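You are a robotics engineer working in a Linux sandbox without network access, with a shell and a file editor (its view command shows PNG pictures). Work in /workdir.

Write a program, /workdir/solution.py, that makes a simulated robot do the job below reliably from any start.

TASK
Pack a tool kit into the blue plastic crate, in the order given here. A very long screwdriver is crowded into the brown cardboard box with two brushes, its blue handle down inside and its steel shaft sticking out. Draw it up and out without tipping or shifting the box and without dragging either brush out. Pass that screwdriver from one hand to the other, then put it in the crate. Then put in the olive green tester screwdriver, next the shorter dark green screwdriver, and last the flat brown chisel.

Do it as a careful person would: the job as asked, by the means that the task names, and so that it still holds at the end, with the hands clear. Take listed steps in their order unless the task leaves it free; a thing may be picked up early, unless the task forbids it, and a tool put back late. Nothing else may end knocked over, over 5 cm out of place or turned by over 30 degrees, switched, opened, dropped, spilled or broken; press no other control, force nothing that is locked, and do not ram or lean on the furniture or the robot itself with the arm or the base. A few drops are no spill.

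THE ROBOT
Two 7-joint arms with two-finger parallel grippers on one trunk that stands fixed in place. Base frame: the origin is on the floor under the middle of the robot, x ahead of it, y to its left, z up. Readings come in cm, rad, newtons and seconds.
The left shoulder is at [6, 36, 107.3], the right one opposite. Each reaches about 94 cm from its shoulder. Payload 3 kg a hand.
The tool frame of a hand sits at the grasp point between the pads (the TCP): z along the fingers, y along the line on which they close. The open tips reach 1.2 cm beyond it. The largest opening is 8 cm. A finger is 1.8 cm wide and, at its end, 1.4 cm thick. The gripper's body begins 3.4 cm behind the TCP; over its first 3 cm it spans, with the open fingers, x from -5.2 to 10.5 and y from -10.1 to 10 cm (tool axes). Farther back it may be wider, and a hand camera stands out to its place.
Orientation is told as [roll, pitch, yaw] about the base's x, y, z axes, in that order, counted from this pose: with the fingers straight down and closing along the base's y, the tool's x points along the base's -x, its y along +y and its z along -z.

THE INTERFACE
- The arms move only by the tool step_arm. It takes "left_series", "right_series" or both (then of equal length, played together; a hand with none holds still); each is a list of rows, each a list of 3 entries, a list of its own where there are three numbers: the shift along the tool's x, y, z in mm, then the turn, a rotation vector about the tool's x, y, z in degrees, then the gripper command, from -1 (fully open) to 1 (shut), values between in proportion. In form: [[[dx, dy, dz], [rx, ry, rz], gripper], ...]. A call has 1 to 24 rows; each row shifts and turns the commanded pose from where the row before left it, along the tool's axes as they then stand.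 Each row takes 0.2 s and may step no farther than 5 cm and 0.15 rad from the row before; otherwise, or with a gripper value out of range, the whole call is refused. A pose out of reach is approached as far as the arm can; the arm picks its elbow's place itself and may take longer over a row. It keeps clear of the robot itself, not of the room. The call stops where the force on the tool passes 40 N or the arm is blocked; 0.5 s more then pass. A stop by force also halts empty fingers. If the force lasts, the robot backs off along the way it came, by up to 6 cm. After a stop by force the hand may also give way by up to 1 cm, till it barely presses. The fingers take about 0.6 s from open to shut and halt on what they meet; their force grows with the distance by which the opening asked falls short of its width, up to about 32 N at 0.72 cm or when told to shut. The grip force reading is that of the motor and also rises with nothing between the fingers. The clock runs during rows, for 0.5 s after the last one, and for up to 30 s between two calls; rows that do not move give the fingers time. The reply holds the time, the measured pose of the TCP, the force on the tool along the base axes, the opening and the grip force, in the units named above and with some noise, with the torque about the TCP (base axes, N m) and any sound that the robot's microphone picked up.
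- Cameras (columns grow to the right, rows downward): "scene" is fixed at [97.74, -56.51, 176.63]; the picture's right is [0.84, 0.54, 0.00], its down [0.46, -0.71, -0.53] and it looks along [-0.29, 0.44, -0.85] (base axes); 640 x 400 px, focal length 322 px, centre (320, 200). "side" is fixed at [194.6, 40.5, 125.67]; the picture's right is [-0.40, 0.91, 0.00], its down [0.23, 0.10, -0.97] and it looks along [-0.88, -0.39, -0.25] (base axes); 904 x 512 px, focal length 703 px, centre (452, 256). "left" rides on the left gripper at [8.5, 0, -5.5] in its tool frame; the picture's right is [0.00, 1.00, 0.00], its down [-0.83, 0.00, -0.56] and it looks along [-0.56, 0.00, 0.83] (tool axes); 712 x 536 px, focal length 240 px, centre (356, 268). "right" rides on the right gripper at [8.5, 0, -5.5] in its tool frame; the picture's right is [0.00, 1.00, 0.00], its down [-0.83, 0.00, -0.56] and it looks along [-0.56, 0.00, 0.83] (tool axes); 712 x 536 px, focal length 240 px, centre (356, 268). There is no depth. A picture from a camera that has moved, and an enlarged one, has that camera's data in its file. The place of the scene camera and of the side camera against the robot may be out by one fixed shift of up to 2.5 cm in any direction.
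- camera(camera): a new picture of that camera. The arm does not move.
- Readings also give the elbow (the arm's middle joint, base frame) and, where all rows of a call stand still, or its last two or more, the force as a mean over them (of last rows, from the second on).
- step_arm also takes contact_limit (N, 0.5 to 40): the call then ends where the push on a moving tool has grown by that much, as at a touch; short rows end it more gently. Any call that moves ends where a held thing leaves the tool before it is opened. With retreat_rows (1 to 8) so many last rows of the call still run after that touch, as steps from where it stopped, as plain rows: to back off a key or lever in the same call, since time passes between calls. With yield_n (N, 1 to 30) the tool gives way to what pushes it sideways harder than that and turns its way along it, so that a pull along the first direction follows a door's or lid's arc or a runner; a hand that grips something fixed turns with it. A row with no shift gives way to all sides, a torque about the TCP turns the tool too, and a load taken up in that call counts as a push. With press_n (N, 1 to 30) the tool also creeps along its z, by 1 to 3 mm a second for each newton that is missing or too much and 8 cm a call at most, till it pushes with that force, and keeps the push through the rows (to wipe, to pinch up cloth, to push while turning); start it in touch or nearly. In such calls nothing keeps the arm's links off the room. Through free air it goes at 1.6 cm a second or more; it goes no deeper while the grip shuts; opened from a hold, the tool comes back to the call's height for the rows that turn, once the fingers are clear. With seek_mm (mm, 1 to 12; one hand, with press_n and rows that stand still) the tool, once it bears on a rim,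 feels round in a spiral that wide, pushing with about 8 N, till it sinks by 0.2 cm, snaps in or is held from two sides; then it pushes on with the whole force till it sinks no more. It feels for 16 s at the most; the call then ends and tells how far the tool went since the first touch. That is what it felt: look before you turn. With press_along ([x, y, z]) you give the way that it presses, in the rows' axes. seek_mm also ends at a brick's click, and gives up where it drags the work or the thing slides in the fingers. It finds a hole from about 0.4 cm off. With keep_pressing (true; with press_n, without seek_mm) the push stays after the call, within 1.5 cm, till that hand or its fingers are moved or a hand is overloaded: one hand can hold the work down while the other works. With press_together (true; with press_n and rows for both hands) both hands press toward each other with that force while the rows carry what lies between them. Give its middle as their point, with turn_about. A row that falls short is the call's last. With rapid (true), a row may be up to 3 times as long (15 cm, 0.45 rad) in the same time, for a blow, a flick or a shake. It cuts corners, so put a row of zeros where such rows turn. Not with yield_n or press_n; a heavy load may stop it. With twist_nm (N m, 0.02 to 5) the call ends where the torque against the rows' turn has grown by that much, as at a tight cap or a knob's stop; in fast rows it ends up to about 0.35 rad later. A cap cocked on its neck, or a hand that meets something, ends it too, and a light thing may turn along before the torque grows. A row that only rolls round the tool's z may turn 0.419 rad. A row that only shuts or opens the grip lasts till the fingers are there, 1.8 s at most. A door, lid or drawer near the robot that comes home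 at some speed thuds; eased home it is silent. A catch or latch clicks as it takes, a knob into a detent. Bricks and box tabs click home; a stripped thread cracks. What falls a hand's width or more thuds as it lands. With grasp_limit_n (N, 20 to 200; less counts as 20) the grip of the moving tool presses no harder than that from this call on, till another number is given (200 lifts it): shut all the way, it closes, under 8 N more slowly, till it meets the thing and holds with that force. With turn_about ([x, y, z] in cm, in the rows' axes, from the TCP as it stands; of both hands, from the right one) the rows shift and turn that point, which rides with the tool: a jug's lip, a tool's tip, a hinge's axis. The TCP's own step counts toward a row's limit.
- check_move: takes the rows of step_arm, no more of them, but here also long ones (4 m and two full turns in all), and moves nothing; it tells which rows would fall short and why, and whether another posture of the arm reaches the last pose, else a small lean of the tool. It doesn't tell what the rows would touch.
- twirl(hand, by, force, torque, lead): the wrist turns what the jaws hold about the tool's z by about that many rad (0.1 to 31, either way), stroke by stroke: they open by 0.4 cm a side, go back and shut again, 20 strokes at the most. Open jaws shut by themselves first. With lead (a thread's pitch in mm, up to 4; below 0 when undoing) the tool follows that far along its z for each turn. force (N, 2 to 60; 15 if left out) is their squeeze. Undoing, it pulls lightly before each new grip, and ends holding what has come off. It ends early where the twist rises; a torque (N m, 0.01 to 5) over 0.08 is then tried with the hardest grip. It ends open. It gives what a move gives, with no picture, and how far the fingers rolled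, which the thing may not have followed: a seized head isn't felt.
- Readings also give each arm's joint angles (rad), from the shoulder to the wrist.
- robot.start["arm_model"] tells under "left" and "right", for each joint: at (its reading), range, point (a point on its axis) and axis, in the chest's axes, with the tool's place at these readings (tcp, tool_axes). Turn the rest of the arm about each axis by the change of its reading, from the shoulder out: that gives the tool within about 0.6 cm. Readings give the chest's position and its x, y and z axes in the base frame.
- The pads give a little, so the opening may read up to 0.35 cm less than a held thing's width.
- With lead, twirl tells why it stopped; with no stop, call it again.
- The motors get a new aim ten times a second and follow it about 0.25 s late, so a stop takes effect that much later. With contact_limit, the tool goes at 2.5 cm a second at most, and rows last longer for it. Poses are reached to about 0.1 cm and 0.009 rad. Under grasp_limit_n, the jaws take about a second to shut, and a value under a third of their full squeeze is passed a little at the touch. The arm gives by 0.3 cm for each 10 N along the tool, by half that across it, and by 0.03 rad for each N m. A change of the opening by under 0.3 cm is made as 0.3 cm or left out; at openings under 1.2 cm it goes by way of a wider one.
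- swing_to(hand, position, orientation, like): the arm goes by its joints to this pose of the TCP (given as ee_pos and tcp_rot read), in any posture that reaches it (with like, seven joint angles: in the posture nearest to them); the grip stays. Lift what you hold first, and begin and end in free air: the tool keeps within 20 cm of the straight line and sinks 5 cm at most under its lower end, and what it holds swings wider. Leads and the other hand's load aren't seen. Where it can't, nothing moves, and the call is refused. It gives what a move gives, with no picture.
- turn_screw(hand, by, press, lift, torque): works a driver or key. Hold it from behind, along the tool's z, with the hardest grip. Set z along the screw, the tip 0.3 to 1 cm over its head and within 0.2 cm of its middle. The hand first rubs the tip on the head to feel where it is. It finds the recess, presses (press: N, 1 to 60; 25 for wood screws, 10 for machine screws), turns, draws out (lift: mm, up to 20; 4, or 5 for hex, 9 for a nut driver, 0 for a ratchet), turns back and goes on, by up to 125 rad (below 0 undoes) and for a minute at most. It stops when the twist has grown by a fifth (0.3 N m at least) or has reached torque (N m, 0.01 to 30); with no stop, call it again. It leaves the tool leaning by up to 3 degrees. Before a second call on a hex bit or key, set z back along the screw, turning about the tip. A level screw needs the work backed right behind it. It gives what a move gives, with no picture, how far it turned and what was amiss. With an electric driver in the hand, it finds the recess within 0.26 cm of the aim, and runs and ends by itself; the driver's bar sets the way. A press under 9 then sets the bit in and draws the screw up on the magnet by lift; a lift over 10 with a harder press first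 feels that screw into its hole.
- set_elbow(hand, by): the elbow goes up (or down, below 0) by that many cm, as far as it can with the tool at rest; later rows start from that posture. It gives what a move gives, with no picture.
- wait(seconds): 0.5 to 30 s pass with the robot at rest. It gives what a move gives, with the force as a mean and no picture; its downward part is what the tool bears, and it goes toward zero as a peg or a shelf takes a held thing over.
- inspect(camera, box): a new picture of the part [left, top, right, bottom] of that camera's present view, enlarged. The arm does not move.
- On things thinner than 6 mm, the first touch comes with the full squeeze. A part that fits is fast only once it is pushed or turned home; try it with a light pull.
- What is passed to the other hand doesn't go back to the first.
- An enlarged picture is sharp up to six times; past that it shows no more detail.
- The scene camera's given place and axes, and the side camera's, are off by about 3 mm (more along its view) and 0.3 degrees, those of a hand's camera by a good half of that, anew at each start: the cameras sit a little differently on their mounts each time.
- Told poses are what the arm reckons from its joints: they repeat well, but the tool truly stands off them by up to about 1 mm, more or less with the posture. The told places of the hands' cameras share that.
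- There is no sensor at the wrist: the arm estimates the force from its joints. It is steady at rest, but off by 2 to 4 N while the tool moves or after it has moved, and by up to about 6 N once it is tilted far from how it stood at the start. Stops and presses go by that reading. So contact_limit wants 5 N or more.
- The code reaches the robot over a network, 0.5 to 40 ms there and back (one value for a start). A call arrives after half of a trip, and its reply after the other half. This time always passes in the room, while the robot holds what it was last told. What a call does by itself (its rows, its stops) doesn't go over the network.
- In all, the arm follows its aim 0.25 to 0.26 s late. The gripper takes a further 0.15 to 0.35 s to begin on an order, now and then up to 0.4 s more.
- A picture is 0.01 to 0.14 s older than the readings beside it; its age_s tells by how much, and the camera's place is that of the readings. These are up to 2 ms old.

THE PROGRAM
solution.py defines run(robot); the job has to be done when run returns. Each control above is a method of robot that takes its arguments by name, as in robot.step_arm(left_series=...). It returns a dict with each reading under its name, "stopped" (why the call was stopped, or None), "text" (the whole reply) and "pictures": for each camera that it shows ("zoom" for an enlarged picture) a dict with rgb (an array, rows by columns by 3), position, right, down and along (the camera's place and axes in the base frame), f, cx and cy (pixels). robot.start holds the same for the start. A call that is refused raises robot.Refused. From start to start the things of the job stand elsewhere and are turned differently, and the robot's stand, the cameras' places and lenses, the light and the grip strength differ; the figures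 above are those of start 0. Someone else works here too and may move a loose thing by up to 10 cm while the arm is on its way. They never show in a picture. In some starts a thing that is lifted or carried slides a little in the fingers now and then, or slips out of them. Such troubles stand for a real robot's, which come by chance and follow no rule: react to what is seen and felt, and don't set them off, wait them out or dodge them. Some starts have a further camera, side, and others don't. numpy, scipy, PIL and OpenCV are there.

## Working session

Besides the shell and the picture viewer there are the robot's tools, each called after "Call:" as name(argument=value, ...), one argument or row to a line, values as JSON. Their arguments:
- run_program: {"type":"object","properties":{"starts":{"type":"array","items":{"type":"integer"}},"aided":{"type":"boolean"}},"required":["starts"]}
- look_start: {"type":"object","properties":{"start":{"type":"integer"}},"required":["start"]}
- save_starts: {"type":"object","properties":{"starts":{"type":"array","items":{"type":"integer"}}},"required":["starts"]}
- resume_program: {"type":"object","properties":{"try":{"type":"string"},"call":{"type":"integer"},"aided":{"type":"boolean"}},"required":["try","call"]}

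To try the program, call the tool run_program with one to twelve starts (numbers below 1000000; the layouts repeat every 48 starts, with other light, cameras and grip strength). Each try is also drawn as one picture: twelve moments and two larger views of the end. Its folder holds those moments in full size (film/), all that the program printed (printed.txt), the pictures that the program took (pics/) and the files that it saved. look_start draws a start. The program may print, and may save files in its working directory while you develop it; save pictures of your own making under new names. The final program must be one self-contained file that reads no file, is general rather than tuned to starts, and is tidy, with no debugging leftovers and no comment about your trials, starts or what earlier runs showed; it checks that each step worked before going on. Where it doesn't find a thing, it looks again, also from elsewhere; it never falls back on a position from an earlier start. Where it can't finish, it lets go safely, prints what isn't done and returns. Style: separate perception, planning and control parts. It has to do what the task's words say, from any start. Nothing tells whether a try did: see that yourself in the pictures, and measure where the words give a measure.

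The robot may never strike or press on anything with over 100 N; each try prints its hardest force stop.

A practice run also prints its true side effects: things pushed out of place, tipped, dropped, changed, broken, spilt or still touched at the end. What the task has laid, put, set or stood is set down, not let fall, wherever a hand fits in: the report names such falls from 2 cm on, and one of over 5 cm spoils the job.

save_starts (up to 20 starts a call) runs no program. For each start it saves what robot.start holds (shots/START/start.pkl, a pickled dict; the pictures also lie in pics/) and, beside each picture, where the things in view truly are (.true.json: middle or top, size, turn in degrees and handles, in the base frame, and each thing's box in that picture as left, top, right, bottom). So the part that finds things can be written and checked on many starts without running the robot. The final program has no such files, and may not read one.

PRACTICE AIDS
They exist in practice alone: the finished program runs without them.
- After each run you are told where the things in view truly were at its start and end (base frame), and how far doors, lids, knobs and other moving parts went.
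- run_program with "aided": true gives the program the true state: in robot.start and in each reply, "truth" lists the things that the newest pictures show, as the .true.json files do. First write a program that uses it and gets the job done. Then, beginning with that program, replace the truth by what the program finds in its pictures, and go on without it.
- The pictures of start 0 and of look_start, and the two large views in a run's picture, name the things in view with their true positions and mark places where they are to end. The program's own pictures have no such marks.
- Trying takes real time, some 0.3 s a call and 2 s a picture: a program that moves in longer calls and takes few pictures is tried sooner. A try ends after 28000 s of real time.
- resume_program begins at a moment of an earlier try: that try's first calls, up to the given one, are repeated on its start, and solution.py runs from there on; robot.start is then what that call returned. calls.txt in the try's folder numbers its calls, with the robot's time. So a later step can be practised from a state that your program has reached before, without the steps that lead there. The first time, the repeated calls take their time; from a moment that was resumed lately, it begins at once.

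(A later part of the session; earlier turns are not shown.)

Call:
run_program(
  starts=[1013,1014,1015,1016,1017,1018,1019,1020,1021,1022,1023,1024],
)

```text
start 1013: the program ran to its end; ended at 980 s after 419 calls; force stops 0; side effects: none; picture: runs/039_start1013/film.png
truly, at the start (base frame, cm): screwdriver middle [81.7, -25.6, 76.1], turned -90.0 degrees; resale crate top [95.4, 30.0, 76.2], turned -176.0 degrees; tester screwdriver middle [67.1, -21.7, 75.7], turned -36.0 degrees; screwdriver middle [68.5, -9.5, 75.8], turned 98.0 degrees; cold chisel middle [63.1, -34.0, 75.5], turned -70.0 degrees; box middle [102.7, -12.0, 82.5], turned 47.0 degrees
truly, at the end (base frame, cm): screwdriver middle [96.5, 33.9, 77.2], turned 27.0 degrees; resale crate top [95.5, 30.0, 76.2], turned -176.0 degrees; tester screwdriver middle [90.3, 25.3, 76.9], turned 44.0 degrees; screwdriver middle [85.9, 32.7, 76.9], turned -2.0 degrees; cold chisel middle [63.1, -34.0, 75.5], turned -70.0 degrees; box middle [102.7, -12.0, 82.5], turned 47.0 degrees
The long screwdriver is in the crate.
The tester screwdriver is in the crate.
The short screwdriver is in the crate.
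Setback: there is no clear way to take the chisel or to push it.
Setback: the chisel is not where it was seen.
Setback: the chisel is not where it was seen.
Setback: there is no clear way to take the chisel or to push it.
Setback: the chisel is not where it was seen.
Stopped: the chisel was not found.
Not packed: chisel.

start 1014: the program ran to its end; ended at 450 s after 178 calls; force stops 0; side effects: none; picture: runs/039_start1014/film.png
truly, at the start (base frame, cm): screwdriver middle [81.7, -25.6, 76.1], turned -90.0 degrees; resale crate top [78.7, 27.4, 76.2], turned 88.0 degrees; tester screwdriver middle [57.7, 14.9, 75.7], turned 76.0 degrees; screwdriver middle [63.2, -9.3, 75.8], turned -39.0 degrees; cold chisel middle [62.6, -23.3, 75.5], turned -18.0 degrees; box middle [99.5, -9.1, 82.5], turned 135.0 degrees
truly, at the end (base frame, cm): screwdriver middle [81.1, 28.2, 77.2], turned 61.0 degrees; resale crate top [78.7, 27.4, 76.2], turned 88.0 degrees; tester screwdriver middle [74.1, 34.1, 76.9], turned 124.0 degrees; screwdriver middle [84.5, 18.5, 76.9], turned -37.0 degrees; cold chisel middle [80.9, 38.8, 76.7], turned 58.0 degrees; box middle [99.5, -9.1, 82.5], turned 135.0 degrees
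The long screwdriver is in the crate.
The tester screwdriver is in the crate.
The short screwdriver is in the crate.
Setback: a move was stopped: stopped in row 11 (left hand): the held thing left the tool; the commanded pose is now the measured one.
The chisel is in the crate.

start 1015: the program ran to its end; ended at 353 s after 150 calls; force stops 0; side effects: none; picture: runs/039_start1015/film.png
truly, at the start (base frame, cm): screwdriver middle [81.7, -20.6, 76.1], turned -90.0 degrees; resale crate top [90.5, 33.4, 76.2], turned -3.0 degrees; tester screwdriver middle [63.4, -17.2, 75.7], turned 18.0 degrees; screwdriver middle [58.6, 2.2, 75.8], turned 25.0 degrees; cold chisel middle [54.9, -26.3, 75.5], turned -106.0 degrees; box middle [104.3, -10.0, 82.5], turned 92.0 degrees
truly, at the end (base frame, cm): screwdriver middle [91.5, 37.0, 77.2], turned 20.0 degrees; resale crate top [90.5, 33.4, 76.2], turned -3.0 degrees; tester screwdriver middle [88.4, 27.8, 76.9], turned -50.0 degrees; screwdriver middle [83.7, 40.6, 76.9], turned 41.0 degrees; cold chisel middle [86.3, 37.7, 77.7], turned 41.0 degrees; box middle [104.3, -10.0, 82.5], turned 92.0 degrees
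The long screwdriver is in the crate.
The tester screwdriver is in the crate.
The short screwdriver is in the crate.
Setback: a move was stopped: stopped in row 10 (left hand): the held thing left the tool; the commanded pose is now the measured one.
The chisel is in the crate.

start 1016: the program ran to its end; ended at 420 s after 176 calls; force stops 0; side effects: none; picture: runs/039_start1016/film.png
truly, at the start (base frame, cm): screwdriver middle [81.7, -25.6, 76.1], turned -90.0 degrees; resale crate top [71.2, 28.8, 76.2], turned 157.0 degrees; tester screwdriver middle [62.5, -24.4, 75.7], turned 179.0 degrees; screwdriver middle [62.1, -12.1, 75.8], turned 174.0 degrees; cold chisel middle [58.7, -36.0, 75.5], turned 78.0 degrees; box middle [93.9, -12.2, 82.5], turned 82.0 degrees; plastic crate middle [71.2, 28.8, 83.5], turned 157.0 degrees
truly, at the end (base frame, cm): screwdriver middle [71.3, 27.7, 77.2], turned -54.0 degrees; resale crate top [71.2, 28.8, 76.2], turned 157.0 degrees; tester screwdriver middle [64.2, 28.6, 76.9], turned 105.0 degrees; screwdriver middle [77.3, 31.8, 76.9], turned 93.0 degrees; cold chisel middle [79.7, 22.6, 76.7], turned 146.0 degrees; box middle [93.9, -12.2, 82.5], turned 82.0 degrees
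The long screwdriver is in the crate.
The tester screwdriver is in the crate.
Setback: a move was stopped: stopped in row 1 (left hand): the held thing left the tool; the commanded pose is now the measured one.
The short screwdriver is in the crate.
The chisel is in the crate.

start 1017: the program ran to its end; ended at 307 s after 125 calls; force stops 0; side effects: none; picture: runs/039_start1017/film.png
truly, at the start (base frame, cm): screwdriver middle [76.3, -30.5, 76.0], turned -89.0 degrees; resale crate top [74.5, 24.2, 76.2], turned -153.0 degrees; tester screwdriver middle [60.7, -18.3, 75.7], turned 174.0 degrees; screwdriver middle [57.3, -10.9, 75.8], turned -45.0 degrees; cold chisel middle [51.7, -34.1, 75.5], turned -69.0 degrees; box middle [93.7, -24.4, 82.5], turned 4.0 degrees
truly, at the end (base frame, cm): screwdriver middle [75.9, 21.7, 77.2], turned 1.0 degrees; resale crate top [74.5, 24.2, 76.2], turned -153.0 degrees; tester screwdriver middle [78.5, 28.8, 76.9], turned 168.0 degrees; screwdriver middle [72.0, 15.7, 76.9], turned -45.0 degrees; cold chisel middle [78.7, 26.4, 76.7], turned -23.0 degrees; box middle [93.7, -24.4, 82.5], turned 4.0 degrees
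The long screwdriver is in the crate.
The tester screwdriver is in the crate.
The short screwdriver is in the crate.
The chisel is in the crate.

start 1018: the program ran to its end; ended at 450 s after 159 calls; force stops 0; side effects: none; picture: runs/039_start1018/film.png
truly, at the start (base frame, cm): screwdriver middle [76.7, -25.6, 76.1], turned -90.0 degrees; resale crate top [77.0, 23.0, 76.2], turned 0.0 degrees; tester screwdriver middle [50.6, 6.0, 75.7], turned -81.0 degrees; screwdriver middle [50.9, -11.8, 75.8], turned -62.0 degrees; cold chisel middle [61.5, -4.2, 75.5], turned -123.0 degrees; box middle [87.6, -3.3, 82.5], turned -22.0 degrees; plastic crate middle [77.0, 23.0, 83.5], turned 0.0 degrees
truly, at the end (base frame, cm): screwdriver middle [77.0, 26.9, 77.2], turned 24.0 degrees; resale crate top [77.0, 23.0, 76.2], turned 0.0 degrees; tester screwdriver middle [85.3, 20.4, 76.9], turned -29.0 degrees; screwdriver middle [76.6, 17.7, 76.9], turned -61.0 degrees; cold chisel middle [69.2, 29.8, 76.7], turned -113.0 degrees; box middle [87.6, -3.3, 82.5], turned -22.0 degrees
The long screwdriver is in the crate.
Setback: the tester screwdriver no longer lies by the fingers.
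Setback: the right elbow has strayed.
The tester screwdriver is in the crate.
The short screwdriver is in the crate.
The chisel is in the crate.

start 1019: the program ran to its end; ended at 295 s after 121 calls; force stops 0; side effects: none; picture: runs/039_start1019/film.png
truly, at the start (base frame, cm): screwdriver middle [71.7, -20.6, 76.1], turned -90.0 degrees; resale crate top [60.7, 29.5, 76.2], turned -8.0 degrees; tester screwdriver middle [58.9, 4.4, 75.7], turned -76.0 degrees; screwdriver middle [59.9, -5.9, 75.8], turned 25.0 degrees; cold chisel middle [53.0, -34.7, 75.5], turned 82.0 degrees; box middle [94.8, -20.1, 82.5], turned 92.0 degrees; plastic crate middle [60.7, 29.5, 83.5], turned -8.0 degrees
truly, at the end (base frame, cm): screwdriver middle [60.6, 28.1, 77.2], turned -159.0 degrees; resale crate top [60.7, 29.5, 76.2], turned -8.0 degrees; tester screwdriver middle [53.1, 33.6, 76.9], turned -49.0 degrees; screwdriver middle [61.7, 35.2, 76.9], turned 57.0 degrees; cold chisel middle [64.1, 22.3, 76.7], turned 69.0 degrees; box middle [94.8, -20.1, 82.5], turned 92.0 degrees
The long screwdriver is in the crate.
The tester screwdriver is in the crate.
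The short screwdriver is in the crate.
The chisel is in the crate.

start 1020: the program ran to its end; ended at 404 s after 165 calls; force stops 0; side effects: none; picture: runs/039_start1020/film.png
truly, at the start (base frame, cm): screwdriver middle [76.7, -30.6, 76.1], turned -90.0 degrees; resale crate top [83.0, 20.4, 76.2], turned -168.0 degrees; tester screwdriver middle [52.1, -1.9, 75.7], turned -31.0 degrees; screwdriver middle [59.4, -16.9, 75.8], turned -104.0 degrees; cold chisel middle [57.7, -37.8, 75.5], turned 70.0 degrees; box middle [98.7, -31.9, 82.5], turned 172.0 degrees; plastic crate middle [83.0, 20.4, 83.5], turned -168.0 degrees
truly, at the end (base frame, cm): screwdriver middle [82.0, 24.0, 77.2], turned 37.0 degrees; resale crate top [83.0, 20.4, 76.2], turned -168.0 degrees; tester screwdriver middle [85.1, 15.9, 76.9], turned -43.0 degrees; screwdriver middle [78.1, 12.9, 76.9], turned -104.0 degrees; cold chisel middle [89.3, 20.3, 76.7], turned 136.0 degrees; box middle [98.7, -31.9, 82.5], turned 172.0 degrees
The long screwdriver is in the crate.
The tester screwdriver is in the crate.
Setback: the left hand lost what it held.
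The short screwdriver is in the crate.
The chisel is in the crate.

start 1021: the program ran to its end; ended at 483 s after 209 calls; force stops 0; side effects: none; picture: runs/039_start1021/film.png
truly, at the start (base frame, cm): screwdriver middle [76.7, -25.6, 76.1], turned -90.0 degrees; resale crate top [74.9, 30.5, 76.2], turned -84.0 degrees; tester screwdriver middle [58.4, -4.5, 75.7], turned -164.0 degrees; screwdriver middle [54.0, 1.7, 75.8], turned 3.0 degrees; cold chisel middle [52.8, -16.9, 75.5], turned -141.0 degrees; box middle [98.2, -22.4, 82.5], turned -18.0 degrees
truly, at the end (base frame, cm): screwdriver middle [77.9, 30.8, 77.2], turned 70.0 degrees; resale crate top [74.9, 30.5, 76.2], turned -84.0 degrees; tester screwdriver middle [71.2, 34.3, 76.9], turned -160.0 degrees; screwdriver middle [70.9, 28.8, 76.9], turned 24.0 degrees; cold chisel middle [69.2, 40.9, 76.7], turned -46.0 degrees; box middle [98.2, -22.4, 82.5], turned -18.0 degrees
Setback: the right hand lost what it held.
Setback: a move was stopped: stopped in row 5 (right hand): the held thing left the tool; the commanded pose is now the measured one.
Setback: a move was stopped: stopped in row 9 (right hand): the held thing left the tool; the commanded pose is now the measured one.
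The long screwdriver is in the crate.
Setback: a move was stopped: stopped in row 4 (left hand): the held thing left the tool; the commanded pose is now the measured one.
The tester screwdriver is in the crate.
The short screwdriver is in the crate.
Setback: the left hand lost what it held.
The chisel is in the crate.

start 1022: the program ran to its end; ended at 333 s after 145 calls; force stops 0; side effects: none; picture: runs/039_start1022/film.png
truly, at the start (base frame, cm): screwdriver middle [76.7, -25.6, 76.1], turned -90.0 degrees; resale crate top [86.3, 31.2, 76.2], turned -23.0 degrees; tester screwdriver middle [69.9, 1.2, 75.7], turned -34.0 degrees; screwdriver middle [69.7, -11.9, 75.8], turned -102.0 degrees; cold chisel middle [54.9, -27.2, 75.5], turned -173.0 degrees; box middle [96.9, -10.1, 82.5], turned -24.0 degrees
truly, at the end (base frame, cm): screwdriver middle [87.0, 32.7, 77.2], turned 7.0 degrees; resale crate top [86.3, 31.2, 76.2], turned -23.0 degrees; tester screwdriver middle [86.4, 24.7, 76.9], turned -73.0 degrees; screwdriver middle [81.5, 37.1, 76.9], turned -134.0 degrees; cold chisel middle [88.0, 37.4, 76.7], turned -139.0 degrees; box middle [96.9, -10.1, 82.5], turned -24.0 degrees
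The long screwdriver is in the crate.
The tester screwdriver is in the crate.
The short screwdriver is in the crate.
Setback: a move was stopped: stopped in row 6 (left hand): the held thing left the tool; the commanded pose is now the measured one.
The chisel is in the crate.

start 1023: the program ran to its end; ended at 305 s after 128 calls; force stops 0; side effects: none; picture: runs/039_start1023/film.png
truly, at the start (base frame, cm): screwdriver middle [76.7, -20.6, 76.1], turned -90.0 degrees; resale crate top [86.6, 34.5, 76.2], turned 7.0 degrees; tester screwdriver middle [66.5, 7.4, 75.7], turned 35.0 degrees; screwdriver middle [65.3, -6.6, 75.8], turned -148.0 degrees; cold chisel middle [49.8, -3.5, 75.5], turned 99.0 degrees; box middle [101.0, -6.7, 82.5], turned -63.0 degrees
truly, at the end (base frame, cm): screwdriver middle [86.7, 35.0, 77.2], turned 41.0 degrees; resale crate top [86.6, 34.5, 76.2], turned 7.0 degrees; tester screwdriver middle [77.1, 39.2, 76.9], turned 14.0 degrees; screwdriver middle [87.6, 30.1, 76.9], turned 70.0 degrees; cold chisel middle [79.9, 34.5, 76.7], turned 48.0 degrees; box middle [101.0, -6.7, 82.5], turned -63.0 degrees
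The long screwdriver is in the crate.
The tester screwdriver is in the crate.
The short screwdriver is in the crate.
The chisel is in the crate.

start 1024: the program ran to its end; ended at 303 s after 124 calls; force stops 0; side effects: none; picture: runs/039_start1024/film.png
truly, at the start (base frame, cm): screwdriver middle [76.7, -25.6, 76.1], turned -90.0 degrees; resale crate top [74.6, 29.6, 76.2], turned 172.0 degrees; tester screwdriver middle [59.1, 1.9, 75.7], turned 173.0 degrees; screwdriver middle [59.3, -10.3, 75.8], turned -167.0 degrees; cold chisel middle [54.8, -28.3, 75.5], turned 120.0 degrees; box middle [89.1, -1.8, 82.5], turned 170.0 degrees; plastic crate middle [74.6, 29.6, 83.5], turned 172.0 degrees
truly, at the end (base frame, cm): screwdriver middle [75.6, 32.1, 77.2], turned 18.0 degrees; resale crate top [74.6, 29.6, 76.2], turned 172.0 degrees; tester screwdriver middle [81.4, 28.0, 76.9], turned 176.0 degrees; screwdriver middle [70.2, 23.9, 76.9], turned -126.0 degrees; cold chisel middle [80.5, 21.6, 76.7], turned 106.0 degrees; box middle [89.1, -1.8, 82.5], turned 170.0 degrees
The long screwdriver is in the crate.
The tester screwdriver is in the crate.
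The short screwdriver is in the crate.
The chisel is in the crate.
```

```bash
cd /workdir; md5sum solution.py dev/solution_038.py; ls runs/039_start1013 runs/039_start1013/film runs/039_start1013/pics | head -100; cat runs/039_start1013/printed.txt
```

```text
00732371f0ad37a4f4436d4b0a135524  solution.py
00732371f0ad37a4f4436d4b0a135524  dev/solution_038.py
runs/039_start1013:
calls.txt
film
film.png
pics
printed.txt
solution.py

runs/039_start1013/film:
00_0s.png
01_66s.png
02_98s.png
03_140s.png
04_178s.png
05_228s.png
06_278s.png
07_413s.png
08_582s.png
09_748s.png
10_884s.png
11_980s.png

runs/039_start1013/pics:
000_left.json
000_left.png
000_right.json
000_right.png
000_scene.json
000_scene.png
000_side.json
000_side.png
002_left.json
002_left.png
003_right.json
003_right.png
005_left.json
005_left.png
006_right.json
006_right.png
008_left.json
008_left.png
009_right.json
009_right.png
012_left.json
012_left.png
013_right.json
013_right.png
015_left.json
015_left.png
016_right.json
016_right.png
017_zoom.json
017_zoom.png
019_zoom.json
019_zoom.png
023_right.json
023_right.png
030_right.json
030_right.png
038_zoom.json
038_zoom.png
044_zoom.json
044_zoom.png
053_scene.json
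053_scene.png
060_scene.json
060_scene.png
061_zoom.json
061_zoom.png
069_left.json
069_left.png
070_scene.json
070_scene.png
074_left.json
074_left.png
080_left.json
080_left.png
085_scene.json
085_scene.png
090_scene.json
090_scene.png
098_left.json
098_left.png
099_scene.json
099_scene.png
104_left.json
104_left.png
109_left.json
109_left.png
114_scene.json
114_scene.png
118_scene.json
118_scene.png
125_left.json
125_left.png
126_scene.json
126_scene.png
129_zoom.json
129_zoom.png
132_zoom.json
The long screwdriver is in the crate.
The tester screwdriver is in the crate.
The short screwdriver is in the crate.
Setback: there is no clear way to take the chisel or to push it.
Setback: the chisel is not where it was seen.
Setback: the chisel is not where it was seen.
Setback: there is no clear way to take the chisel or to push it.
Setback: the chisel is not where it was seen.
Stopped: the chisel was not found.
Not packed: chisel.
```

```bash
cd /workdir; cat src/e_job.py
```

```text
# =============================================================================
# The job
# =============================================================================

PARKING = {hand: hand_pose((50, side * 52, 121), -side * 0.5, -0.2) for hand, side in SIDE.items()}
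SURVEY = {"left": hand_pose((66, 14, 120), 0, 0.05), "right": hand_pose((66, -26, 120), 0, 0.05)}
SURVEY_CROSS = np.array([(5.5, 0, 0), (0, 4, 0), (-4, 0, 0), (0, -6, 0), (0, 0, 0)])
SURVEY_SHIFTS = np.array([(0, 0, 0), (4, 10, 2), (-6, 4, 5)])
MOST_STEPS = 30
MOST_REPEATS = 5
MOST_NUDGES = 3
MOST_STRAY = 16.0
AWKWARD = 16.0


class Job:
    """Packs the kit tool by tool; after a setback it looks again and goes on from what it finds."""

    def __init__(self, robot):
        self.rig = Rig(robot)
        self.room = self.planner = self.crate_in_scene = None
        self.scene, self.overviews = self.rig.first_views["scene"], []
        self.packer = self.packer_grips = self.hold = self.doubted = None
        self.last_seen = {}
        self.passed = False
        self.relaid, self.nudges, self.packed = set(), Counter(), []

    # ---- looking ------------------------------------------------------------

    def survey_from(self, shift):
        views = {hand: [] for hand in SIDE}
        for step in SURVEY_CROSS:
            self.rig.glide({hand: shifted(SURVEY[hand], shift + step) for hand in SIDE})
            for hand in SIDE:
                views[hand].append(self.rig.look(hand))
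        points, colours = zip(*(stereo_cloud(cross[-1], cross[:-1]) for cross in views.values()))
        self.overviews = views["left"][::2] + views["right"][-1:]
        return build_room(np.vstack(points), np.vstack(colours), self.overviews)

    def survey(self):
        """Builds the room's model and notes where the tools lie."""
        rig = self.rig
        for shift in SURVEY_SHIFTS:
            try:
                self.room = room = self.survey_from(shift)
                break
            except Setback as setback:
                print(f"Survey: {setback}; looking from elsewhere.")
        else:
            raise Halt("the bench with the crate was not found")
        self.planner = Planner(rig.arms, room, rig.mishaps)
        self.packer = "left" if room.crate[1, 3] > 0 else "right"
        self.crate_in_scene = seek_crate(self.scene, room.crate, 4, rise=2.5)[0]
        views = [rig.look_closely(hand, patch(np.r_[rig.tcp(hand)[:2, 3], room.level], (25, 28))) for hand in SIDE]
        for tool in KIT:
            self.note(tool, sight_tool(views, room, tool, np.array([60, 0, room.level]), np.array([40, 55])))
        room.set_clutter(true_clutter(room))
        if LONG not in room.tools and self.note(LONG, sight_standing(self.overviews, room, LONG)) is not None:
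            room.set_clutter(room.clutter[LONG.distance(room.tools[LONG], room.clutter) > 2.5])

    def crate_moved(self):
        """Follows the crate in the scene camera; tells whether it stands elsewhere than it did."""
        view, before = self.rig.look("scene"), self.crate_in_scene
        T = follow_crate(view, self.scene, before)
        if T is None:
            return False
        self.room.move_crate(self.room.crate @ inverse(before) @ T)
        self.scene, self.crate_in_scene = view, T
        print("The crate has been moved.")
        return True

    def note(self, tool, sightings):
        """Enters the best sighting of a tool in the room's model, or strikes the tool from it."""
        self.room.tools.pop(tool, None)
        if sightings and sightings[0].score > LEAST_SCORE:
            self.room.tools[tool] = sightings[0].pose
            self.last_seen[tool] = tool.point(sightings[0].pose)
        return self.room.tools.get(tool)

    def look_over(self, target, eyes):
        """A view down on a place, from whichever hand has the better way to it."""
        rig, options = self.rig, []
        for hand in SIDE:
            with suppress(Setback):
                T, price = self.planner.overlook(hand, rig.tcp(hand), target, rig.body(OTHER[hand]), eyes)
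                options.append((price, hand, T))
        if not options:
            raise Setback("no hand can look at the place")
        _, hand, T = min(options, key=lambda option: option[0])
        self.travel(hand, T)
        rig.grip(hand, FULL_OPENING)
        view = rig.look_closely(hand, patch(target, (24, 24)))
        eyes.append(view.eye)
        return view

    def locate(self, tool):
        """Where a tool lies; if that is not known, the hands look for it from place to place."""
        eyes, last_seen = [], self.last_seen.get(tool)
        if tool is LONG and tool not in self.room.tools and last_seen is not None and self.room.over_box(last_seen, 3):
            for hand in SIDE:
                self.travel(hand, SURVEY[hand])
            self.survey()
        for target in self.planner.search_places(last_seen):
            if tool in self.room.tools:
                break
            with suppress(Setback):
                self.note(tool, sight_tool([self.look_over(target, eyes)], self.room, tool, target, 28))
        if tool not in self.room.tools:
            raise Halt(f"the {tool.name} was not found")
        return self.room.tools[tool]

    def watch(self, tcp):
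        """Takes the free hand to where it sees the held tool from the side, with its hand at tcp."""
        rig, hand = self.rig, self.hold.hand
        watcher, bodies = OTHER[hand], np.vstack([rig.body(hand), rig.arms[hand].body(tcp)])
        self.travel(watcher, self.planner.side_view(rig.tcp(watcher), self.hold, tcp, bodies))

    def review_grip(self):
        """Has the free hand's camera measure how the held tool sits, if need be from a better
        place; tells whether that has changed."""
        rig, hold = self.rig, self.hold
        tcp = rig.tcp(hold.hand)
        ends, margin = carry(tcp, hold.ends()), 3 + 0.2 * hold.lever
        for again in (False, True):
            if again:
                self.watch(tcp)
            view = rig.look_closely(OTHER[hold.hand], corners(ends.min(0) - margin, ends.max(0) + margin))
            sighting = sight_held(view, hold, tcp)
            self.check_hold()
            if sighting.score > SURE_SCORE and sighting.shown > 0.2:
                self.hold = Hold(hold.hand, hold.tool, inverse(tcp) @ sighting.pose)
                break
        return np.linalg.norm(self.hold.ends() - hold.ends(), axis=1).max() > 1.2

    # ---- moving -------------------------------------------------------------

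    def holds(self, hand):
        return self.hold is not None and self.hold.hand == hand

    def check_hold(self):
        """Makes sure that the fingers still hold the tool."""
        hold = self.hold
        if hold and self.rig.opening(hold.hand) < 0.5 * min(width for _, _, width in hold.tool.grips):
            self.last_seen[hold.tool] = hold.tool.point(self.rig.tcp(hold.hand) @ hold.grip, hold.tool.balance)
            self.hold = None
            raise Setback(f"the {hold.tool.name} slipped out of the {hold.hand} hand")

    def route(self, hand, goal):
        rig, other = self.rig, self.rig.body(OTHER[hand])
        if self.holds(OTHER[hand]):
            other = np.vstack([other, self.hold.balls(rig.tcp(OTHER[hand]))])
        opening = max(rig.opening(hand), rig.asked[hand])
        return self.planner.route(hand, rig.tcp(hand), goal, opening, self.hold if self.holds(hand) else None, other)

    def follow(self, hand, route):
        for T in route:
            self.rig.glide({hand: T}, 0.8 if self.holds(hand) else 1.0)
            self.check_hold()
            if self.rig.stray(hand) > MOST_STRAY:
                raise Setback(f"the {hand} elbow has strayed")
            self.rig.lift_elbow(hand)

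    def travel(self, hand, goal):
        """Takes a hand to a goal by a clear route; the other hand makes way if it has to."""
        if np.sum(gap(self.rig.tcp(hand), goal)) > 0.05:
            try:
                route = self.route(hand, goal)
            except Setback:
                self.park(OTHER[hand])
                route = self.route(hand, goal)
            self.follow(hand, route)

    def park(self, hand):
        """Takes an empty hand out of the way."""
        if not self.holds(hand) and gap(self.rig.tcp(hand), PARKING[hand])[0] > 2:
            self.follow(hand, self.route(hand, PARKING[hand]))

    # ---- the steps ----------------------------------------------------------

    def hand_for(self, tool):
        """The hand that has to take a tool up for its next step."""
        return OTHER[self.packer] if tool is LONG and not self.passed else self.packer

    def purpose(self, tool):
        """What a tool is taken up for: the bounds of that step's parameters, and its cost for a hold."""
        planner = self.planner
        if self.hand_for(tool) == self.packer:
            return planner.stow_bounds(tool), planner.stow_cost
        self.packer_grips = grips = planner.stowing_grips(self.packer, tool)
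        return planner.MEETING_BOUNDS, lambda hold, p: planner.meeting_cost(hold, grips, p)

    def choose_plan(self, tool, T):
        """The way to take a tool, for its next step or for laying it nearer;
        if there is none, the way to push it out into the open."""
        planner, hand = self.planner, self.hand_for(tool)
        if T[2, 0] > 0.5:
            return planner.draw(hand, tool, T, *self.purpose(tool))
        best, price = None, np.inf
        with suppress(Setback):
            best, price = planner.pick(hand, tool, T, *self.purpose(tool))
        if price < 5:
            return best
        price -= planner.stowing_grips(self.packer, tool)[1].min()
        helpers = (hand,) if tool is LONG and self.passed else SIDE
        for helper in () if best and tool in self.relaid else helpers:
            with suppress(Setback):
                pick, cost = planner.relay(helper, tool, T, hand)
                if cost < price:
                    best, price = pick, cost
        if best and price > AWKWARD and self.nudges[tool] < MOST_NUDGES:
            with suppress(Setback):
                return planner.nudge(helpers, tool, T)
        return best or planner.nudge(helpers, tool, T)

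    def last_look(self, hand, tool, T):
        """Makes sure that a tool still lies at T, by the fingers; a second look at the same place overrules it."""
        view = self.rig.look(hand)
        there = fit_lying(view, view.clear, self.room, tool, T)
        overruled = self.doubted is not None and gap(self.doubted, T)[0] < 1.0
        self.doubted = None
        if there.shown > 0.15 and there.edges < LEAST_EDGES and not overruled:
            self.doubted = T
            raise Setback(f"the {tool.name} no longer lies by the fingers")

    def approach(self, plan, expected):
        """Brings the fingers down to a tool and tells how it lies and how much higher the bench was felt;
        or None if a close look shows that the plan no longer suits it."""
        rig, room, hand, tool = self.rig, self.room, plan.hand, plan.tool
        self.park(OTHER[hand])
        rig.asked[hand] = float(plan.opening)
        self.travel(hand, backed(plan.aim(expected, room.floor(tool.point(expected))), STAND_OFF))
        T = self.note(tool, sight_again(rig.look(hand), room, tool, expected))
        if T is None:
            raise Setback(f"the {tool.name} is not where it was seen")
        if tool.flat and T[:3, 0] @ expected[:3, 0] < 0:
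            T = T @ pose(spin(EZ, np.pi), tool.length * EX)
        T = self.planner.adapt(plan, expected, T)
        if T is None:
            return None
        aim = plan.aim(T, room.floor(tool.point(T)))
        rig.glide({hand: backed(aim, STAND_OFF - 2)})
        error = rig.touch_down(hand, shifted(aim, -SKIM * EZ))
        if error is not None:
            rig.glide({hand: shifted(rig.tcp(hand), SKIM * EZ)})
        self.last_look(hand, tool, shifted(T, (error or 0.0) * EZ))
        return T, error or 0.0

    def take_up(self, pick, T, error):
        """Shuts the fingers on the tool that lies between them and lifts it."""
        rig, room, hand, tool = self.rig, self.room, pick.hand, pick.tool
        hold = pick.grasp(T, room.floor(tool.point(T)))[1]
        rig.pinch(hand, hold.width, 0.5 + 4 * abs(pick.way[3]))
        self.hold = hold
        del room.tools[tool]
        room.relevel(error)
        rig.creep(hand, shifted(rig.tcp(hand), LIFT * EZ))
        if pick.relay:
            self.lay_nearer()

    def push(self, nudge, T):
        """Pushes the tool that lies by the finger; where it ends up has to be seen."""
        rig, hand = self.rig, nudge.hand
        del self.room.tools[nudge.tool]
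        self.nudges[nudge.tool] += 1
        rig.creep(hand, shifted(rig.tcp(hand), nudge.stroke(T, self.room.level)[2] + SKIM * EZ), np.inf)
        rig.creep(hand, backed(rig.tcp(hand), STAND_OFF))

    def draw_out(self, draw, expected):
        """Takes the tool that stands in the box by its shaft, frees it from the rim and draws it up
        along its length, bit by bit; if the box or a brush comes along, it lets the tool down again."""
        rig, room, hand, tool = self.rig, self.room, draw.hand, draw.tool
        height = self.planner.drawing_height()
        self.park(OTHER[hand])
        rig.asked[hand] = draw.opening
        self.travel(hand, backed(draw.stages(expected, height)[0][0], STAND_OFF))
        T = self.note(tool, [fit_standing([rig.look(hand), *self.overviews], room, tool, expected)])
        if T is None:
            raise Setback(f"the {tool.name} is not where it was seen")
        (aim, freed, drawn), hold = draw.stages(T, height)
        rig.creep(hand, aim, 0.6)
        rig.pinch(hand, hold.width, 0.45)
        self.hold, before = hold, rig.look("scene")
        del room.tools[tool]
        rim = carry(room.box, np.vstack(rectangle_sides(*BOX_SIZE[:2], 0)) @ np.eye(2, 3) + BOX_SIZE * EZ)
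        watched = np.vstack([rim, room.box_contents()])
        for place in np.linspace(freed, drawn, 4):
            if not rig.creep(hand, place, np.inf) or not unchanged(rig.look("scene"), before, watched):
                rig.mishaps.append(freed)
                rig.creep(hand, freed, np.inf)
                rig.creep(hand, aim, np.inf)
                rig.grip(hand, draw.opening)
                self.hold = None
                rig.creep(hand, backed(rig.tcp(hand), STAND_OFF))
                raise Setback(f"the {tool.name} caught on the box or on a brush")

    def fetch(self, tool):
        """Takes a tool up, or pushes it to where it can be taken."""
        expected = self.locate(tool)
        try:
            plan = self.choose_plan(tool, expected)
        except Setback:
            del self.room.tools[tool]
            raise
        if isinstance(plan, Draw):
            return self.draw_out(plan, expected)
        reached = self.approach(plan, expected)
        if reached and isinstance(plan, Pick):
            self.take_up(plan, *reached)
        elif reached:
            self.push(plan, reached[0])

    def hand_over(self):
        """Passes the held tool to the other hand."""
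        rig, planned = self.rig, self.hold
        giver, taker = planned.hand, OTHER[planned.hand]
        giving, taking, taken = self.planner.meet(planned, self.packer_grips, rig.tcp(giver))
        opening = float(taken.width + 3.5)
        if separation(rig.body(taker), place_balls(giving, HAND)) < 15:
            self.park(taker)
        self.travel(giver, giving)
        rig.asked[taker] = opening
        self.travel(taker, backed(taking, STAND_OFF))
        self.review_grip()
        aim = rig.tcp(giver) @ self.hold.grip @ inverse(giving @ planned.grip) @ taking
        if gap(aim, taking)[0] > 4:
            return
        self.travel(taker, backed(aim, STAND_OFF - 2))
        rig.creep(taker, aim, 0.6)
        self.check_hold()
        try:
            rig.pinch(taker, taken.width, 0.45)
        except Setback:
            rig.creep(taker, backed(aim, STAND_OFF))
            raise
        self.hold, self.passed = taken, True
        rig.grip(giver, planned.width + 3.5)
        rig.creep(giver, backed(rig.tcp(giver), STAND_OFF))
        self.check_hold()

    def release(self, rise):
        """Lets go of the tool, which rests on something, and rises; tells where it should now lie."""
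        rig, hand, tool = self.rig, self.hold.hand, self.hold.tool
        self.check_hold()
        T = rig.tcp(hand) @ self.hold.grip
        rig.grip(hand, self.hold.width + RELEASE_GAP)
        self.hold = None
        self.last_seen[tool] = middle = tool.point(T)
        self.room.tools[tool] = tool.lying_at(middle, heading(T), self.room.floor(middle))
        rig.creep(hand, shifted(rig.tcp(hand), rise * EZ))
        return self.room.tools[tool]

    def set_down(self, berth):
        """Lowers the held tool to its berth and lets go; tells where it should now lie."""
        rig, hand = self.rig, self.hold.hand
        if berth.gap > 0.3:
            rig.creep(hand, berth.tcp, 1.0)
        elif rig.touch_down(hand, shifted(berth.tcp, -berth.gap * EZ), 1.2) is not None:
            rig.glide({hand: shifted(rig.tcp(hand), (SKIM + abs(berth.tcp[2, 1]) * RELEASE_GAP / 2) * EZ)})
        return self.release(berth.rise)

    def lay_nearer(self):
        """Lays the held tool on the open bench, where the hand that needs it can take it well."""
        hand, tool = self.hold.hand, self.hold.tool
        berth = self.planner.rest(self.hold, self.rig.tcp(hand), self.hand_for(tool))
        self.travel(hand, shifted(berth.tcp, berth.rise * EZ))
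        self.relaid.add(tool)
        self.set_down(berth)

    def stow(self):
        """Lays the held tool in the crate and makes sure that it lies there."""
        rig, room, hand, tool = self.rig, self.room, self.hold.hand, self.hold.tool
        self.crate_moved()
        try:
            berth = self.planner.stow(self.hold, rig.tcp(hand))
        except Setback:
            return self.lay_nearer()
        entry = shifted(berth.tcp, berth.rise * EZ)
        if tool is LONG:
            self.watch(entry)
        self.travel(hand, entry)
        if self.crate_moved() or (tool is LONG and self.review_grip()):
            return
        expected = self.set_down(berth)
        self.note(tool, sight_again(rig.look(hand), room, tool, expected))
        if self.crate_moved():
            room.tools.pop(tool, None)
        if room.in_crate(tool.point(self.locate(tool))):
            self.packed.append(tool)

    def untangle(self, hand):
        """Brings an arm whose elbow has strayed back to its usual posture, stretched out high over the bench."""
        rig = self.rig
        self.park(OTHER[hand])
        high = rig.tcp(hand)
        high[2, 3] = max(high[2, 3], self.room.level + 40)
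        rig.creep(hand, high, np.inf)
        rig.unwind(hand)
        rig.glide({hand: hand_pose((72, SIDE[hand] * 26, high[2, 3]), coordinates(rig.tcp(hand))[5])})
        rig.lift_elbow(hand)
        rig.resume_posture(hand)

    def recover(self):
        """After a setback, draws the empty hands back from whatever they are near."""
        if self.hold:
            with suppress(Setback):
                self.rig.grip(self.hold.hand, 0)
                self.check_hold()
        for hand in SIDE:
            T = self.rig.tcp(hand)
            if not self.holds(hand) and T[2, 3] < self.room.level + 6:
                with suppress(Setback):
                    self.rig.grip(hand, max(self.rig.opening(hand), self.rig.asked[hand]))
                    self.rig.creep(hand, shifted(T, 6 * EZ) if self.room.in_crate(T[:3, 3]) else backed(T, 8))
            if self.rig.stray(hand) > MOST_STRAY:
                with suppress(Setback):
                    self.untangle(hand)

    def advance(self, tool):
        """Takes the next step with a tool."""
        if self.hold is None:
            self.fetch(tool)
        elif self.hold.hand != self.hand_for(tool):
            self.lay_nearer()
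        elif self.hold.hand == self.packer:
            self.stow()
        else:
            self.hand_over()

    def pack(self, tool):
        """Takes steps with a tool till it has been seen to lie in the crate."""
        setbacks = Counter()
        for _ in range(MOST_STEPS):
            try:
                self.advance(tool)
            except Setback as setback:
                print(f"Setback: {setback}.")
                setbacks[str(setback)] += 1
                self.recover()
            if tool in self.packed:
                print(f"The {tool.name} is in the crate.")
                return
            if max(setbacks.values(), default=0) > MOST_REPEATS:
                break
        if self.hold or self.hand_for(tool) != self.packer or not self.room.in_crate(tool.point(self.locate(tool))):
            raise Halt(f"the {tool.name} could not be packed")
        print(f"The {tool.name} lies in the crate as it fell; no hand can take it up to set it down again.")
        self.packed.append(tool)

    def lower_here(self):
        """Sets the held tool down on whatever is under it."""
        hand, tcp = self.hold.hand, self.rig.tcp(self.hold.hand)
        height = self.planner.headroom(np.vstack([self.hold.balls(tcp), self.rig.body(hand)]))
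        self.rig.touch_down(hand, shifted(tcp, -height * EZ), np.inf)
        self.rig.glide({hand: shifted(self.rig.tcp(hand), 3 * SKIM * EZ)})
        self.release(2 * LIFT)

    def finish(self):
        """Sets down what is still held and takes the hands out of the way."""
        for way in (self.lay_nearer, self.lower_here):
            if self.hold:
                with suppress(Setback):
                    way()
        for hand in (*SIDE, *SIDE):
            with suppress(Setback):
                self.park(hand)


def run(robot):
    job = Job(robot)
    try:
        job.survey()
        for tool in KIT:
            job.pack(tool)
    except (Halt, Setback) as reason:
        print(f"Stopped: {reason}.")
        print("Not packed: " + ", ".join(tool.name for tool in KIT if tool not in job.packed) + ".")
    if job.planner:
        job.finish()
```

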